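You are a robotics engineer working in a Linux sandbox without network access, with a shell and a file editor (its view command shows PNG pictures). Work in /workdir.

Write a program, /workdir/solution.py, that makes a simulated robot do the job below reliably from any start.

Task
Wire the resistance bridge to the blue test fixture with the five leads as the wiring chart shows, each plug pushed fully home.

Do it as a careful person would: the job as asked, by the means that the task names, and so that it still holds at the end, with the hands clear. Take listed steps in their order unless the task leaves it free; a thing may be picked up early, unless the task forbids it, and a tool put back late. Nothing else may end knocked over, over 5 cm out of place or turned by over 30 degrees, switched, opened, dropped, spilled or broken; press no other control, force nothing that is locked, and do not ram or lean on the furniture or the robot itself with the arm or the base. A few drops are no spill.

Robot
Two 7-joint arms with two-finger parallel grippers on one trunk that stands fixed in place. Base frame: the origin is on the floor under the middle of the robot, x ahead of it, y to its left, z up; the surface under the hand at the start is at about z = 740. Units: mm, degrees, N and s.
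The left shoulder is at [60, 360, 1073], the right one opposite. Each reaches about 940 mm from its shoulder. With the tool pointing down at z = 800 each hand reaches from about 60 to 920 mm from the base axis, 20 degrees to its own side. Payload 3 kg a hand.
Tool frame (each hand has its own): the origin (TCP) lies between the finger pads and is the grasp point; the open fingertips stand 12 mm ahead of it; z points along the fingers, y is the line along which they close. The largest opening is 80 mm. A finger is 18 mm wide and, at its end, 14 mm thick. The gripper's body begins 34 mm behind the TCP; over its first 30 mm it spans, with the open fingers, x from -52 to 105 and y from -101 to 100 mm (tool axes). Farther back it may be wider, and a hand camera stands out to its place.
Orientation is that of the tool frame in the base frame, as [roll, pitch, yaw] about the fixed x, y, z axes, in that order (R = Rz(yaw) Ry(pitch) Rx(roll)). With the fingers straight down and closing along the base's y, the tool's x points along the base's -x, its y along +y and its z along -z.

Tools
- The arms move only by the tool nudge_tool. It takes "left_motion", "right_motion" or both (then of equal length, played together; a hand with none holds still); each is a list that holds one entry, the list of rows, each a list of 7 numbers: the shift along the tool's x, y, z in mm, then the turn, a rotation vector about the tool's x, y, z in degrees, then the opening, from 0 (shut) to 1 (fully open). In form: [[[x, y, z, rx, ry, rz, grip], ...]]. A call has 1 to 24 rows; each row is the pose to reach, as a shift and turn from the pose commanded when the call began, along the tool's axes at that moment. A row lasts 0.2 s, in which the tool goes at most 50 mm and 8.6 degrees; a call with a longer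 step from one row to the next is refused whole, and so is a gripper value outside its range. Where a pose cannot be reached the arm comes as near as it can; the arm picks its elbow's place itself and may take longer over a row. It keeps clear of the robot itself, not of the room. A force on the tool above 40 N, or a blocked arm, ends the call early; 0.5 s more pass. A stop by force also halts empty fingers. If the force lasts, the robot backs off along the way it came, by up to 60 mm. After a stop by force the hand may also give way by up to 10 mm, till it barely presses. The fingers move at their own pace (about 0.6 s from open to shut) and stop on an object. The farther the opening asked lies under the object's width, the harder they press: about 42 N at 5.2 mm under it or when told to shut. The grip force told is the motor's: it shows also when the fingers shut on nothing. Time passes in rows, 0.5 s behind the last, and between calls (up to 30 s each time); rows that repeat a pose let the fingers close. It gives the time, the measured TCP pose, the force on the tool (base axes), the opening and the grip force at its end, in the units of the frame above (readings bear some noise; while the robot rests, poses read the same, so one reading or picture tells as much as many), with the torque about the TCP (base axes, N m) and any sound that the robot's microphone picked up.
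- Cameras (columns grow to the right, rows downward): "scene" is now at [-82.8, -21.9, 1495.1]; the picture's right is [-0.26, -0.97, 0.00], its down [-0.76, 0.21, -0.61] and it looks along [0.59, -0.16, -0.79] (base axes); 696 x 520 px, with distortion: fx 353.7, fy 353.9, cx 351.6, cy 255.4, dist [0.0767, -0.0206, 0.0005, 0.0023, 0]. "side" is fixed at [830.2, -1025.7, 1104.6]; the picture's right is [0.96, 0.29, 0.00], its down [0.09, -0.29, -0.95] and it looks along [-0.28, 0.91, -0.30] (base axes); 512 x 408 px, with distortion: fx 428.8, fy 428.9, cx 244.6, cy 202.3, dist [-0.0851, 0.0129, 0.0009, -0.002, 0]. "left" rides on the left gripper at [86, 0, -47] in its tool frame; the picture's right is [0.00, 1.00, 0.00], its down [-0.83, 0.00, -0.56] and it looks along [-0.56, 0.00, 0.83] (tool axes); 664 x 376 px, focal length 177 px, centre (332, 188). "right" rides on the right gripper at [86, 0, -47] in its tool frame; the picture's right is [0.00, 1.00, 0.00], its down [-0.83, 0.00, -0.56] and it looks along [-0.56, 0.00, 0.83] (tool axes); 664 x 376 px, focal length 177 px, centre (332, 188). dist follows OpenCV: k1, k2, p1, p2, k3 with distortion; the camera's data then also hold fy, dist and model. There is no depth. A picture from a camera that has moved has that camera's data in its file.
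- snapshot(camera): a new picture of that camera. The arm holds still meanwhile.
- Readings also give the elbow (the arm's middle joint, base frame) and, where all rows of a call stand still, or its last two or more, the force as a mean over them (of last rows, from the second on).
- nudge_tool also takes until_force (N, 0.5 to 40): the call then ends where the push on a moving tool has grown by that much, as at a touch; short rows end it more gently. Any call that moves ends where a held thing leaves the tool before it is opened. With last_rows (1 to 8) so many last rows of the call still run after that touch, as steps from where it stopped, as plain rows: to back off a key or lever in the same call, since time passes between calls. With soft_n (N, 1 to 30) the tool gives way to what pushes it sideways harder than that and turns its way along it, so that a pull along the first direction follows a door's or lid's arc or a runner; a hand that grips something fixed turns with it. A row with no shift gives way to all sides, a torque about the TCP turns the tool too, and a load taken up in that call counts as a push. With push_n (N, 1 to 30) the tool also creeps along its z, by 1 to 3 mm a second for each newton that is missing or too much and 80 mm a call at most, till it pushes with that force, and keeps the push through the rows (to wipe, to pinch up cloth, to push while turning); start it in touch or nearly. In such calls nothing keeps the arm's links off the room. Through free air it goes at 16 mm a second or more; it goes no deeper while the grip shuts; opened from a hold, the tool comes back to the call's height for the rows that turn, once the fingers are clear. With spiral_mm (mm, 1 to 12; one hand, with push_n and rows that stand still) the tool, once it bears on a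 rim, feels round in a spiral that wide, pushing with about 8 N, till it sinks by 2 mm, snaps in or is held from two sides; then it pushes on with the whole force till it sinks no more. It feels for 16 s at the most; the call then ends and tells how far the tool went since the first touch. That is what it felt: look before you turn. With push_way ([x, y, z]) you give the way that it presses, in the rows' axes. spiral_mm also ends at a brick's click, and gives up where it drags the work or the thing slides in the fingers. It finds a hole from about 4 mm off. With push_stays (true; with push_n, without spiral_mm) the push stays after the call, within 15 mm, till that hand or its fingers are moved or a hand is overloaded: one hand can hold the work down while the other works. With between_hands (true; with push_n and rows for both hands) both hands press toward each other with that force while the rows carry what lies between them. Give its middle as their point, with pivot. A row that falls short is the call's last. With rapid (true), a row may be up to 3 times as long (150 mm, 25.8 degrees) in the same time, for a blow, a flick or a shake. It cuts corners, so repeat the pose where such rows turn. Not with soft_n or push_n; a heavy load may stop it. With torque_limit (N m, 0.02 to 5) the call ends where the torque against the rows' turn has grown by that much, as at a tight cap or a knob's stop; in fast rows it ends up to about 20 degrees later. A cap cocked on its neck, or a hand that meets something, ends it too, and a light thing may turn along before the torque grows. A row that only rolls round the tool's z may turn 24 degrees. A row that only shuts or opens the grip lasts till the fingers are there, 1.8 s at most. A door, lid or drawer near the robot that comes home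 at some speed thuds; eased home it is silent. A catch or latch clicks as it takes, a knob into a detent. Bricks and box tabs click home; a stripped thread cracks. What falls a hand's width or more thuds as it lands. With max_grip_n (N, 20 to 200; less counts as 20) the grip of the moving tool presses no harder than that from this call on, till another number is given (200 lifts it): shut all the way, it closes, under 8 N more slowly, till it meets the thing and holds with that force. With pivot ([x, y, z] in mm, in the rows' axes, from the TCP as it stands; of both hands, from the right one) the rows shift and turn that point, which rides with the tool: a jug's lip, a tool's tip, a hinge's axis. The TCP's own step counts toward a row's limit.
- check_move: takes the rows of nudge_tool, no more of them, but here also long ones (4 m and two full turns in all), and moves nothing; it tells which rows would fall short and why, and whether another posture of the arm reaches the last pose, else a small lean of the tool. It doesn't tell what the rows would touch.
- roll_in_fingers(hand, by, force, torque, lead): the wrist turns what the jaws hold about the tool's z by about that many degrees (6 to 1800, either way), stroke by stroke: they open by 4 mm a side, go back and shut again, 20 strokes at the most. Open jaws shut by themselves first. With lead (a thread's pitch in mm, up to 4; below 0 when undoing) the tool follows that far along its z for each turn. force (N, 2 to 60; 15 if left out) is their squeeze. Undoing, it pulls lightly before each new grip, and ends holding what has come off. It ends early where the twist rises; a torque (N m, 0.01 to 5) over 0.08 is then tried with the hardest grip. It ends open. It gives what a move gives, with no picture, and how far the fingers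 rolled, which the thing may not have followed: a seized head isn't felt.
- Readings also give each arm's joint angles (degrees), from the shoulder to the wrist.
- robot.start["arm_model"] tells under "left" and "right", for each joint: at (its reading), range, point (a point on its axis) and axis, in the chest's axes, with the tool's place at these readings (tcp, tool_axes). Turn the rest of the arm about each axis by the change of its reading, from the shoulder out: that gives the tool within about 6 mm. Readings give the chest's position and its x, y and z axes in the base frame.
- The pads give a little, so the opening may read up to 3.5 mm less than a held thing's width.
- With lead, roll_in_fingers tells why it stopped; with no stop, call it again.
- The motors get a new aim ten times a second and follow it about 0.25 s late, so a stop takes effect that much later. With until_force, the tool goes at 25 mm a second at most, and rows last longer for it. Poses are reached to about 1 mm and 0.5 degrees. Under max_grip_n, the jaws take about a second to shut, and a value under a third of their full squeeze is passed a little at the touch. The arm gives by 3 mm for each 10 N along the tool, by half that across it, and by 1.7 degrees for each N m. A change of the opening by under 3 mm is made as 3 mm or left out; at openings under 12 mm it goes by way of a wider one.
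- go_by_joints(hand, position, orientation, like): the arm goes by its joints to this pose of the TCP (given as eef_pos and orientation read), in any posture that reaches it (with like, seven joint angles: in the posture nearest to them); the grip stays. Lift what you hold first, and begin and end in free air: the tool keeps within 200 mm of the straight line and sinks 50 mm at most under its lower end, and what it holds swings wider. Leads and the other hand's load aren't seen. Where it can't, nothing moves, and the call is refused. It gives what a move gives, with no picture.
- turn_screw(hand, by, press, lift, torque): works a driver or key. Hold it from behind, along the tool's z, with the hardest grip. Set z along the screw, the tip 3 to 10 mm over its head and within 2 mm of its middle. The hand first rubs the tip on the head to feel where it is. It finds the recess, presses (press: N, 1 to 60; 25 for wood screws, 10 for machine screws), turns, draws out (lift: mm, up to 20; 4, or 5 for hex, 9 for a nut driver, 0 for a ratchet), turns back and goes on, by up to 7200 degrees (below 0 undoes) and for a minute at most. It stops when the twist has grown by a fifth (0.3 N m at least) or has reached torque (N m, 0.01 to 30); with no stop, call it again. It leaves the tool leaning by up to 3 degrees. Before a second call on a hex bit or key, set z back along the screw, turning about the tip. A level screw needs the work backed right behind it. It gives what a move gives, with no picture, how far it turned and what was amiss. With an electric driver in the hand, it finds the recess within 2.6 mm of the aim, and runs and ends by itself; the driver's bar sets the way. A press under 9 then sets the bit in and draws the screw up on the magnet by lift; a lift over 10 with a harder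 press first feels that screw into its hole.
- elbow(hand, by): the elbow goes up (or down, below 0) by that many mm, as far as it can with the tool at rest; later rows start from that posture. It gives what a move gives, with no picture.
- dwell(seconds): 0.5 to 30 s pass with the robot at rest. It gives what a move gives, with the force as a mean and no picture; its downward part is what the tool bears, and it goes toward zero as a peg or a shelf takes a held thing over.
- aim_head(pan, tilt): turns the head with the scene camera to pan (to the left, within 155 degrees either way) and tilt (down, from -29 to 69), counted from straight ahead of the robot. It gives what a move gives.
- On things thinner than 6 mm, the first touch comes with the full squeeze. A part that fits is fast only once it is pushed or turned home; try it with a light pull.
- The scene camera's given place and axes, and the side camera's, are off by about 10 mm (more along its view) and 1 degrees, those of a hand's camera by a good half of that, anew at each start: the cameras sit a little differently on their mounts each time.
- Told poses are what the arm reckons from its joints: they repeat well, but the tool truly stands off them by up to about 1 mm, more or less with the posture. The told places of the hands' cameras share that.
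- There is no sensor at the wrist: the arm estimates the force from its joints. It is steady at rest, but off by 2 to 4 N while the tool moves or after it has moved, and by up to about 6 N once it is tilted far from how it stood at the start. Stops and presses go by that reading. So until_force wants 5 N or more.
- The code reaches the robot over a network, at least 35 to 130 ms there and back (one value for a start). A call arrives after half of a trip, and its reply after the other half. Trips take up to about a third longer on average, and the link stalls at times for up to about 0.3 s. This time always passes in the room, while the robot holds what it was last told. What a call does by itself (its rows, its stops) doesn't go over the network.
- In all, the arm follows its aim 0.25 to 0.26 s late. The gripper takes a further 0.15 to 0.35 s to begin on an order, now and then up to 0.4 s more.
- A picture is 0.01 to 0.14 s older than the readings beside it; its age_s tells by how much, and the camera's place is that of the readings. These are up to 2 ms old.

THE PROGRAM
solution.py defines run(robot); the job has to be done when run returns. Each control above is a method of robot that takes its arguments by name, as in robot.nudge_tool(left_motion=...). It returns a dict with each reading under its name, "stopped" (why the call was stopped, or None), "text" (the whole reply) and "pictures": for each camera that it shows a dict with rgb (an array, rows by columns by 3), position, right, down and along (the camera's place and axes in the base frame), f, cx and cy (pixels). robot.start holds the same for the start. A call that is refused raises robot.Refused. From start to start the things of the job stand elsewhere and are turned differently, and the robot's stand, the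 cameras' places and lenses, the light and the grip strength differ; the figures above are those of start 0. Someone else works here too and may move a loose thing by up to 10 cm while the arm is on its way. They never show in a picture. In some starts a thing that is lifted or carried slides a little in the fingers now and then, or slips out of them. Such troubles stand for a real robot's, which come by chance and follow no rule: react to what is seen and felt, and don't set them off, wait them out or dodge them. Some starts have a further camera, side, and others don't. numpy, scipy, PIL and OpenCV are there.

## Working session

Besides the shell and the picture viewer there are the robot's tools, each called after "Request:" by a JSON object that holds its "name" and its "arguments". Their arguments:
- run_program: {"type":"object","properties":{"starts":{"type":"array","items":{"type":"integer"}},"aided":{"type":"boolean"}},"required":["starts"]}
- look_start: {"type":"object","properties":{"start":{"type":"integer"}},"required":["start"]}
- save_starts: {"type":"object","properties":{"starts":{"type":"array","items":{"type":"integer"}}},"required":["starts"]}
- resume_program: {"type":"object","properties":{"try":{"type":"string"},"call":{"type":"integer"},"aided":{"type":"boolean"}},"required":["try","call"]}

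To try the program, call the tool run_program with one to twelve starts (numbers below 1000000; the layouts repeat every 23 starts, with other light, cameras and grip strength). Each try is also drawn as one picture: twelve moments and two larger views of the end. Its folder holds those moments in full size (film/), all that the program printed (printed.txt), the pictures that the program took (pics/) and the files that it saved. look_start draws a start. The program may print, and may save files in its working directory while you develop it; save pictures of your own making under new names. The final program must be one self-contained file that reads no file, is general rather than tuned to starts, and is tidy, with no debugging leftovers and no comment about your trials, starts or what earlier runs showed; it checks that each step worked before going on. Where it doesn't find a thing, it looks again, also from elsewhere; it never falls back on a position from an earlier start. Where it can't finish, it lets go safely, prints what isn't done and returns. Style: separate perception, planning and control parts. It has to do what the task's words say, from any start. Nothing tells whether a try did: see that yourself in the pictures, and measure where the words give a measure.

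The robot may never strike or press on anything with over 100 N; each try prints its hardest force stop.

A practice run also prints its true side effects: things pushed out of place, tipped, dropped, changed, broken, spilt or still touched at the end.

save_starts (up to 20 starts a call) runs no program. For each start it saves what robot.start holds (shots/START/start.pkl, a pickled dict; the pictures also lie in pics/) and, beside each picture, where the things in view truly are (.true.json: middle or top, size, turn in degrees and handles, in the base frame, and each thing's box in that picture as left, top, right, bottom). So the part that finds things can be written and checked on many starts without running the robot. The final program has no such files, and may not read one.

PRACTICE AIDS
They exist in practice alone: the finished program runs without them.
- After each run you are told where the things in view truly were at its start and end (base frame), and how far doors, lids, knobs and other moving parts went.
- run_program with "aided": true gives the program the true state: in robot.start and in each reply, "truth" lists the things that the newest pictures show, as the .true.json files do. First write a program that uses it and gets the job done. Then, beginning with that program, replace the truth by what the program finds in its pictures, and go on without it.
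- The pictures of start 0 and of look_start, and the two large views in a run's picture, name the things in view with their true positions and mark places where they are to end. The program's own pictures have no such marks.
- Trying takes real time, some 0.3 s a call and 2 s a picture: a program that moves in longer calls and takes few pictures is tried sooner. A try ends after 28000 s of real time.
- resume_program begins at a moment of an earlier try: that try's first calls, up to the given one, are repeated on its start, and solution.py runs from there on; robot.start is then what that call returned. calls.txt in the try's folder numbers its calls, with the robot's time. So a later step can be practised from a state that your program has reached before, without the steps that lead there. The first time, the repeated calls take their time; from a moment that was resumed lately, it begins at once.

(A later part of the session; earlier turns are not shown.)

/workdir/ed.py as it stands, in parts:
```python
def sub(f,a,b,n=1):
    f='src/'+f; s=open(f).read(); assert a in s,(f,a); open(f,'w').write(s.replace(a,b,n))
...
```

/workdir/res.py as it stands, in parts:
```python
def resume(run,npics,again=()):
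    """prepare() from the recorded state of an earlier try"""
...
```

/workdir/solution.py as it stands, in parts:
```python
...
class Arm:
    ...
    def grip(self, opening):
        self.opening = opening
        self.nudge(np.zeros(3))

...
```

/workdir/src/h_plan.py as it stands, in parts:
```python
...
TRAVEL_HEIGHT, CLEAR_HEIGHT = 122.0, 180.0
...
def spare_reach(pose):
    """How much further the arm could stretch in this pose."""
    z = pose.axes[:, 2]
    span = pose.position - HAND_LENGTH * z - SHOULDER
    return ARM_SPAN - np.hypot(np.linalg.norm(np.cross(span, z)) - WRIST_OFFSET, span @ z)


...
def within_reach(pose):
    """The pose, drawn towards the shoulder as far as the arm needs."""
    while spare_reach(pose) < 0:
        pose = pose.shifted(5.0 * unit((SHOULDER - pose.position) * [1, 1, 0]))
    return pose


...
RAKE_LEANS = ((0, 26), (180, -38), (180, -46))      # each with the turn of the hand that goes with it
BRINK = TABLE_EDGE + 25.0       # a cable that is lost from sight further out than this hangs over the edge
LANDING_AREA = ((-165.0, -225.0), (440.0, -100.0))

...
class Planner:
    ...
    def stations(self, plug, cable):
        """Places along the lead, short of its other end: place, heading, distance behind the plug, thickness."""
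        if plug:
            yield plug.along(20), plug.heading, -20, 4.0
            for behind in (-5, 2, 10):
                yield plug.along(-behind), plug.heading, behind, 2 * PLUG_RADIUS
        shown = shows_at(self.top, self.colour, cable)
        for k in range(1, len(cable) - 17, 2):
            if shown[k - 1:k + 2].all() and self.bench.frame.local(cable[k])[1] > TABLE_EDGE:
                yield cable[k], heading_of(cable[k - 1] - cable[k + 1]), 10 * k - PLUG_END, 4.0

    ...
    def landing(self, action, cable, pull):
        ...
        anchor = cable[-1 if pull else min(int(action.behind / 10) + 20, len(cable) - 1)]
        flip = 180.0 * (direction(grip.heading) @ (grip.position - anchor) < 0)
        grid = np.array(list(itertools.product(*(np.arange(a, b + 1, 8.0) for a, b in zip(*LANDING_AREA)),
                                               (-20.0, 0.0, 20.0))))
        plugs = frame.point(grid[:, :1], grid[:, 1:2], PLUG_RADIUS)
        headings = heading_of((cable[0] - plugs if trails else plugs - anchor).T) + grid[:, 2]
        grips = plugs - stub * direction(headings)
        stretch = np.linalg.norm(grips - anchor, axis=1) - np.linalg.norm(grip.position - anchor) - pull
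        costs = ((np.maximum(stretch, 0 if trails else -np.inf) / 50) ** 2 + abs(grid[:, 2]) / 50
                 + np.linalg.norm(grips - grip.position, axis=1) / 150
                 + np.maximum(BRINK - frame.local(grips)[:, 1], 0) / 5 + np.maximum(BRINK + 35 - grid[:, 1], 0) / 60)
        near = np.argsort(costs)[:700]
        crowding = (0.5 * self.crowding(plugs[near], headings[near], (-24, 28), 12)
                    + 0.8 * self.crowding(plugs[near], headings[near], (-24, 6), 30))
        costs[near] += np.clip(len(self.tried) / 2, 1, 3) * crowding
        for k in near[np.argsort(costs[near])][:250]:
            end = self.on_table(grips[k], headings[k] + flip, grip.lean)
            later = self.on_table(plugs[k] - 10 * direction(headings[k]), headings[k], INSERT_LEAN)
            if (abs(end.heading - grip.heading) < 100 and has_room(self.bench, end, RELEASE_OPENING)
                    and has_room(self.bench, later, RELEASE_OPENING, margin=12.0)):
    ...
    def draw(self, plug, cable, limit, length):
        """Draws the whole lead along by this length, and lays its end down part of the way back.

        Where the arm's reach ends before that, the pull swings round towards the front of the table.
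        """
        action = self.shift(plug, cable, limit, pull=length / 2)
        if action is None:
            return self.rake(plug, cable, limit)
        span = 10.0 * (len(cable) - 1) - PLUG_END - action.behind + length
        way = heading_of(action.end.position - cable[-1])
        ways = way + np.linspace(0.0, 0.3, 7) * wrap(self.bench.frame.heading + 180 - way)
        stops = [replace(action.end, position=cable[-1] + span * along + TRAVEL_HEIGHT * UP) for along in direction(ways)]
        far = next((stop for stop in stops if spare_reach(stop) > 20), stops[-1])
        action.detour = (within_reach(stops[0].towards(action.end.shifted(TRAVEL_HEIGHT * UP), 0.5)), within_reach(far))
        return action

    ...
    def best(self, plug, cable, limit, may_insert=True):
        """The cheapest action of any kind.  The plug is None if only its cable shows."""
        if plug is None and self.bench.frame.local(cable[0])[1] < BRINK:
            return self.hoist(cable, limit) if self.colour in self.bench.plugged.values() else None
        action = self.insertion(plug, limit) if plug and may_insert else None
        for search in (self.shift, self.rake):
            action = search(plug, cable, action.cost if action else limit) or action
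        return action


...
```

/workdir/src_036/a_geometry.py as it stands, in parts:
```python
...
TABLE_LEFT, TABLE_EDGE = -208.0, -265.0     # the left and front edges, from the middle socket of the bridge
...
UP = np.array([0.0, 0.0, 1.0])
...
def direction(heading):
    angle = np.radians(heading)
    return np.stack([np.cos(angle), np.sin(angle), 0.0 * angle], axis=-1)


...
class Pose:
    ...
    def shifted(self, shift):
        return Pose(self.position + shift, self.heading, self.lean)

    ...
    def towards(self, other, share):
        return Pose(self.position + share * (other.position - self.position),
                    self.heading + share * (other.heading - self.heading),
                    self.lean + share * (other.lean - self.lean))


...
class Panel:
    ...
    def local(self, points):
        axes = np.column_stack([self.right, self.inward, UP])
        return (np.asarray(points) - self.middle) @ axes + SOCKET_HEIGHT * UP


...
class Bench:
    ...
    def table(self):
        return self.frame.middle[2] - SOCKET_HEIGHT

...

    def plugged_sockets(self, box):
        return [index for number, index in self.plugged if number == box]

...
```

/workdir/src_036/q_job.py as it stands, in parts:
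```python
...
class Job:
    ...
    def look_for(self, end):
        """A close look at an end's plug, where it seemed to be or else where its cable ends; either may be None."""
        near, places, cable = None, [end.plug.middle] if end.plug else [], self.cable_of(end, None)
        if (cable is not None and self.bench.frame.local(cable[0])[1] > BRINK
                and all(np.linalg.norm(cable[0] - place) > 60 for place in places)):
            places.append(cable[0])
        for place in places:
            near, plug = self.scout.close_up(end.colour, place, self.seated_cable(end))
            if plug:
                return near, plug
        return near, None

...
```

View /workdir/runs/036_start270/film.png

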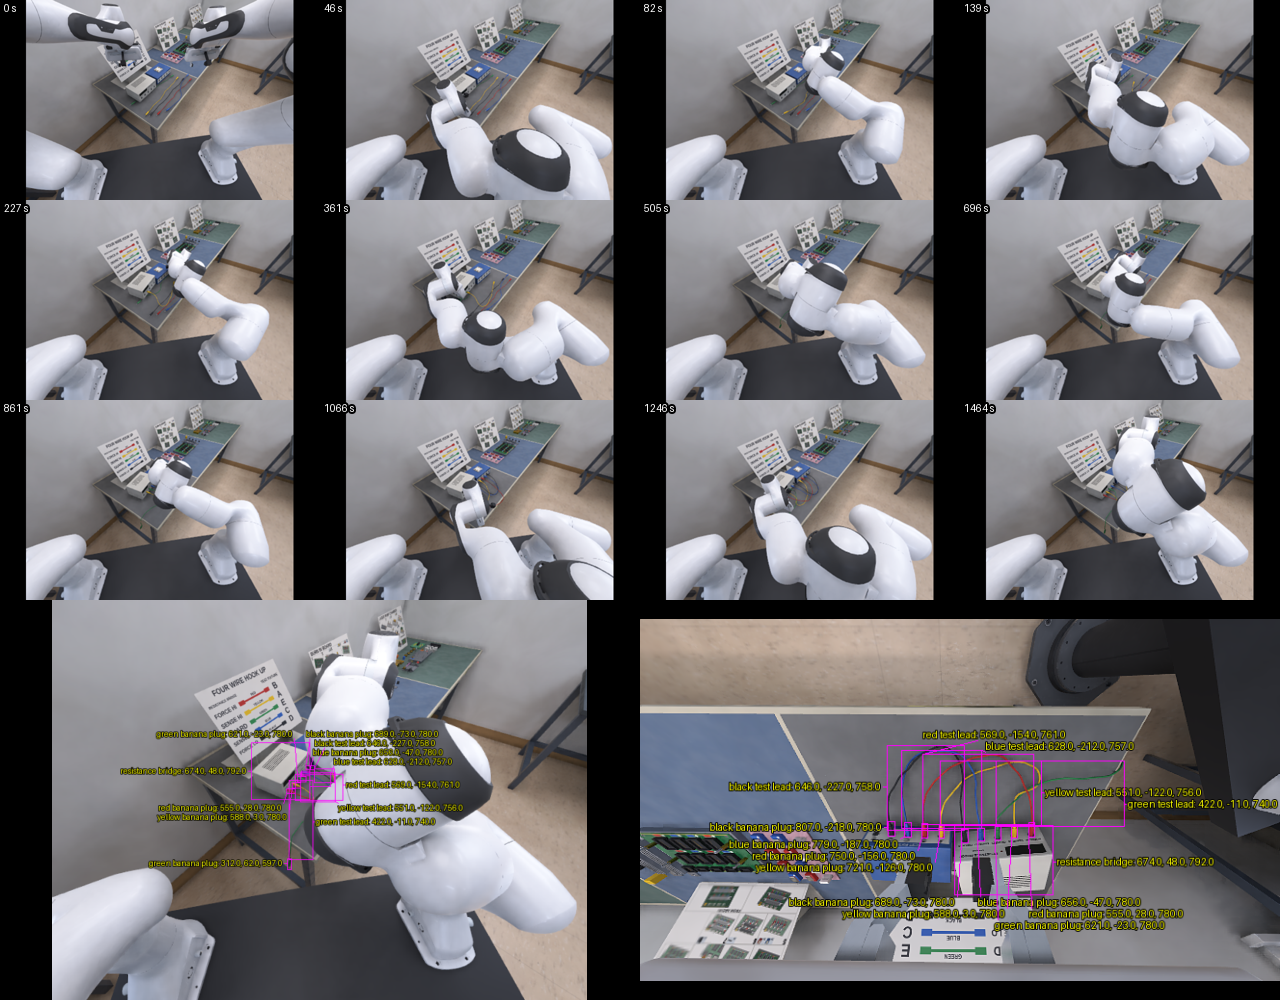

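```bash
cd /workdir && grep -n "BRINK\|TABLE_EDGE\|TABLE_LEFT" src/*.py && cat > /tmp/p1.py <<'E'
from ed import *
sub('a_geometry.py','''    def plugged_sockets(self, box):''','''    def margin(self, place):
        """How far a place is in from the nearer edge of the table."""
        return min(self.frame.local(place)[:2] - (TABLE_LEFT, TABLE_EDGE))

    def plugged_sockets(self, box):''')
sub('h_plan.py','''BRINK = TABLE_EDGE + 25.0       # a cable that is lost from sight further out than this hangs over the edge
''','''BRINK = 25.0        # a cable that is lost from sight nearer to an edge than this hangs over it
''')
sub('h_plan.py','''self.bench.frame.local(cable[k])[1] > TABLE_EDGE:''','''self.bench.margin(cable[k]) > 0:''')
sub('h_plan.py','''        costs = ((np.maximum(stretch, 0 if trails else -np.inf) / 50) ** 2 + abs(grid[:, 2]) / 50
                 + np.linalg.norm(grips - grip.position, axis=1) / 150
                 + np.maximum(BRINK - frame.local(grips)[:, 1], 0) / 5 + np.maximum(BRINK + 35 - grid[:, 1], 0) / 60)
''','''        brink = TABLE_EDGE + BRINK
        costs = ((np.maximum(stretch, 0 if trails else -np.inf) / 50) ** 2 + abs(grid[:, 2]) / 50
                 + np.linalg.norm(grips - grip.position, axis=1) / 150
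                 + np.maximum(brink - frame.local(grips)[:, 1], 0) / 5 + np.maximum(brink + 35 - grid[:, 1], 0) / 60)
''')
sub('h_plan.py','''if plug is None and self.bench.frame.local(cable[0])[1] < BRINK:''','''if plug is None and self.bench.margin(cable[0]) < BRINK:''')
sub('q_job.py','''self.bench.frame.local(cable[0])[1] > BRINK''','''self.bench.margin(cable[0]) > BRINK''')
sub('h_plan.py','''        stops = [replace(action.end, position=cable[-1] + span * along + TRAVEL_HEIGHT * UP) for along in direction(ways)]
        far = next((stop for stop in stops if spare_reach(stop) > 20), stops[-1])
        action.detour = (within_reach(stops[0].towards(action.end.shifted(TRAVEL_HEIGHT * UP), 0.5)), within_reach(far))
''','''        above = action.end.shifted(TRAVEL_HEIGHT * UP)
        stops = [replace(above, position=cable[-1] + span * along + TRAVEL_HEIGHT * UP) for along in direction(ways)]
        far = next((stop for stop in stops if spare_reach(stop) > 20), stops[-1])
        action.detour = (within_reach(above.towards(stops[0], 0.5)), within_reach(far))
''')
E
PYTHONPATH=. python /tmp/p1.py && cat > e15.py <<'E'
resume('036_start270',156)
MAX_ROUNDS=8
E
./mk.sh dbg2.py res.py e15.py && python -c "import ast;ast.parse(open('solution.py').read())"
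```

```text
src/a_geometry.py:27:TABLE_LEFT, TABLE_EDGE = -208.0, -265.0     # the left and front edges, from the middle socket of the bridge
src/c_leads.py:202:        on_table = (top.frame.local(plug.middle)[:2] > (TABLE_LEFT, TABLE_EDGE)).all()
src/h_plan.py:103:BRINK = TABLE_EDGE + 25.0       # a cable that is lost from sight further out than this hangs over the edge
src/h_plan.py:215:            if shown[k - 1:k + 2].all() and self.bench.frame.local(cable[k])[1] > TABLE_EDGE:
src/h_plan.py:251:                 + np.maximum(BRINK - frame.local(grips)[:, 1], 0) / 5 + np.maximum(BRINK + 35 - grid[:, 1], 0) / 60)
src/h_plan.py:321:        if plug is None and self.bench.frame.local(cable[0])[1] < BRINK:
src/q_job.py:98:        if (cable is not None and self.bench.frame.local(cable[0])[1] > BRINK
src/q_job.py:153:        return (self.bench.frame.local(end.plug.middle)[1] < TABLE_EDGE + margin
```

Request:
{"name": "resume_program", "arguments": {"try": "036_start270", "call": 730}}

```text
start 270: the program ran to its end; ended at 1348 s after 106 calls; force stops 0; side effects: none; picture: runs/039_start270/film.png
truly, at the start (base frame, mm): blue test lead middle [590.0, -299.0, 744.0]; blue banana plug middle [402.0, -142.0, 746.0], turned 29.0 degrees; blue banana plug middle [799.0, -436.0, 746.0], turned 43.0 degrees; red test lead middle [556.0, -251.0, 742.0]; red banana plug middle [379.0, -65.0, 746.0], turned 41.0 degrees; red banana plug middle [726.0, -442.0, 746.0], turned 43.0 degrees; black test lead middle [563.0, -191.0, 742.0]; black banana plug middle [381.0, -9.0, 746.0], turned 45.0 degrees; black banana plug middle [745.0, -371.0, 746.0], turned 46.0 degrees; yellow test lead middle [582.0, -147.0, 742.0]; yellow banana plug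 middle [391.0, 25.0, 746.0], turned 48.0 degrees; yellow banana plug middle [772.0, -318.0, 746.0], turned 48.0 degrees; green test lead middle [662.0, -71.0, 742.0]; green banana plug middle [509.0, 135.0, 747.0], turned 37.0 degrees; green banana plug middle [814.0, -277.0, 746.0], turned 37.0 degrees; resistance bridge middle [643.0, 47.0, 792.0], turned -45.0 degrees
truly, at the end (base frame, mm): blue test lead middle [626.0, -210.0, 758.0]; blue banana plug middle [656.0, -47.0, 780.0], turned -36.0 degrees; blue banana plug middle [779.0, -187.0, 780.0], turned 133.0 degrees; red test lead middle [594.0, -165.0, 766.0]; red banana plug middle [555.0, 28.0, 780.0], turned -36.0 degrees; red banana plug middle [750.0, -156.0, 780.0], turned 133.0 degrees; black test lead middle [649.0, -231.0, 756.0]; black banana plug middle [689.0, -73.0, 780.0], turned -36.0 degrees; black banana plug middle [807.0, -218.0, 780.0], turned 133.0 degrees; yellow test lead middle [569.0, -154.0, 770.0]; yellow banana plug middle [588.0, 3.0, 780.0], turned -36.0 degrees; yellow banana plug middle [721.0, -126.0, 780.0], turned 133.0 degrees; green test lead middle [651.0, -175.0, 774.0]; green banana plug middle [622.0, -23.0, 780.0], turned 149.0 degrees; green banana plug middle [835.0, -249.0, 780.0], turned 133.0 degrees; resistance bridge middle [674.0, 48.0, 792.0], turned -36.0 degrees
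```

```bash
cd /workdir && grep -v -E '^\s+(push|follow|hangs|rock|measure)' runs/039_start270/log.txt | cut -c1-170 | tail -40; cat runs/039_start270/printed.txt | head; diff -r src_036 src | head -120
```

```text
#p4 c8 the green lead to socket 5 of the fixture t=1145
   plug None unseen
   shift 2.6 beh 38 hd -40 lean 0 op 16 [-205.7 -113.1] (array([-165. , -102.3]), -40)
    down [ 0.  -0.2 -0.7] [-2.7 -1.9  6.9] False [-53.2 -78.9 109.6 123.4  91.1  67.5  45.7]
    took 2.7 [ 0.  -0.1 -0.7]
#p14 c58 the green lead to socket 5 of the fixture t=1256
   plug (array([-199.8,  -88.3]), 145, '0.83') 
   insert 0.0 beh 10 hd 145 lean 26 op 25 [-190.   -86.4] None
    down [-0.2  0.  -0.9] [-2.9 -1.1  6.6] False [ -82.7  -55.5  125.8  116.    82.4   69.  -151.8]
    took 11.6 [ 0.1  0.  -0.9]
    enter 0.0 [ 0.   4.6 -0.3] aim -0.8 False
    spiral [ 0.2 18.   0.2] it sank and bears a True
   lengths [27.  26.5 28.5 29.5 28.5]
inspect 1 ['yellow', 'red', 'blue', 'black', 'green']
   lengths [30.5 30.  30.5 28.5 29.5]
inspect 0 ['red', 'yellow', 'green', 'blue', 'black']
END wall 434
diff -r src_036/a_geometry.py src/a_geometry.py
180a181,184
>     def margin(self, place):
>         """How far a place is in from the nearer edge of the table."""
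>         return min(self.frame.local(place)[:2] - (TABLE_LEFT, TABLE_EDGE))
> 
diff -r src_036/h_plan.py src/h_plan.py
103c103
< BRINK = TABLE_EDGE + 25.0       # a cable that is lost from sight further out than this hangs over the edge
---
> BRINK = 25.0        # a cable that is lost from sight nearer to an edge than this hangs over it
215c215
<             if shown[k - 1:k + 2].all() and self.bench.frame.local(cable[k])[1] > TABLE_EDGE:
---
>             if shown[k - 1:k + 2].all() and self.bench.margin(cable[k]) > 0:
248a249
>         brink = TABLE_EDGE + BRINK
251c252
<                  + np.maximum(BRINK - frame.local(grips)[:, 1], 0) / 5 + np.maximum(BRINK + 35 - grid[:, 1], 0) / 60)
---
>                  + np.maximum(brink - frame.local(grips)[:, 1], 0) / 5 + np.maximum(brink + 35 - grid[:, 1], 0) / 60)
265c266,269
<         """Draws the whole lead along by this length, and lays its end down part of the way back."""
---
>         """Draws the whole lead along by this length, and lays its end down part of the way back.
> 
>         Where the arm's reach ends before that, the pull swings round towards the front of the table.
>         """
270,271c274,279
<         far = cable[-1] + span * direction(heading_of(action.end.position - cable[-1])) + TRAVEL_HEIGHT * UP
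<         action.detour = (within_reach(replace(action.end, position=far)),)
---
>         way = heading_of(action.end.position - cable[-1])
>         ways = way + np.linspace(0.0, 0.3, 7) * wrap(self.bench.frame.heading + 180 - way)
>         above = action.end.shifted(TRAVEL_HEIGHT * UP)
>         stops = [replace(above, position=cable[-1] + span * along + TRAVEL_HEIGHT * UP) for along in direction(ways)]
>         far = next((stop for stop in stops if spare_reach(stop) > 20), stops[-1])
>         action.detour = (within_reach(above.towards(stops[0], 0.5)), within_reach(far))
315c323
<         if plug is None and self.bench.frame.local(cable[0])[1] < BRINK:
---
>         if plug is None and self.bench.margin(cable[0]) < BRINK:
diff -r src_036/p_hand.py src/p_hand.py
10c10
< BOX_LIFT, BOX_STEP = 14.0, 42.0
---
> BOX_LIFT, BOX_STEP = 20.0, 42.0
205c205,206
<         arm.go(arm.pose.shifted(-BOX_LIFT * UP - 2.0 * panel.inward), step=2.0)
---
>             log('    stage', panel.local(arm.position) - panel.local(start), (arm.force - self.rest_force) @ hand_axes(panel.heading, 0) * [-1, -1, -1], arm.pose.lean, arm.width)
>         arm.go(arm.pose.at_height(start[2]).shifted(-2.0 * panel.inward), step=2.0, until_force=HARD_PUSH)
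diff -r src_036/q_job.py src/q_job.py
98c98
<         if (cable is not None and self.bench.frame.local(cable[0])[1] > BRINK
---
>         if (cable is not None and self.bench.margin(cable[0]) > BRINK
```

View /workdir/runs/039_start270/film.png

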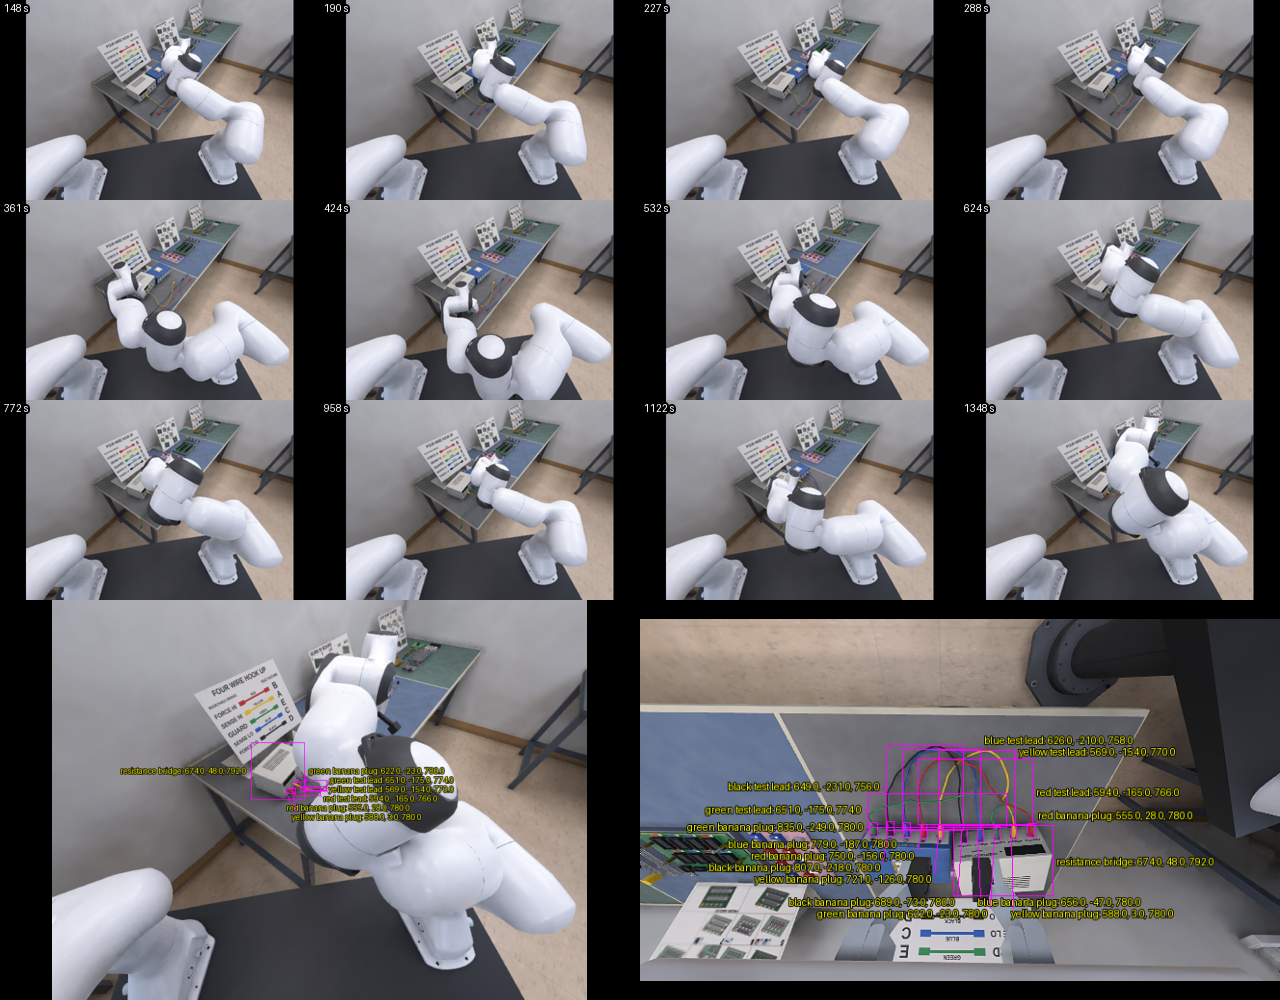

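```bash
cd /workdir && python final.py && python -c "import solution" && cp solution.py final_040.py && rm -rf src_040 && cp -r src src_040 && grep -n "open(\|pickle\|truth" solution.py
```

```text
1987 lines
```

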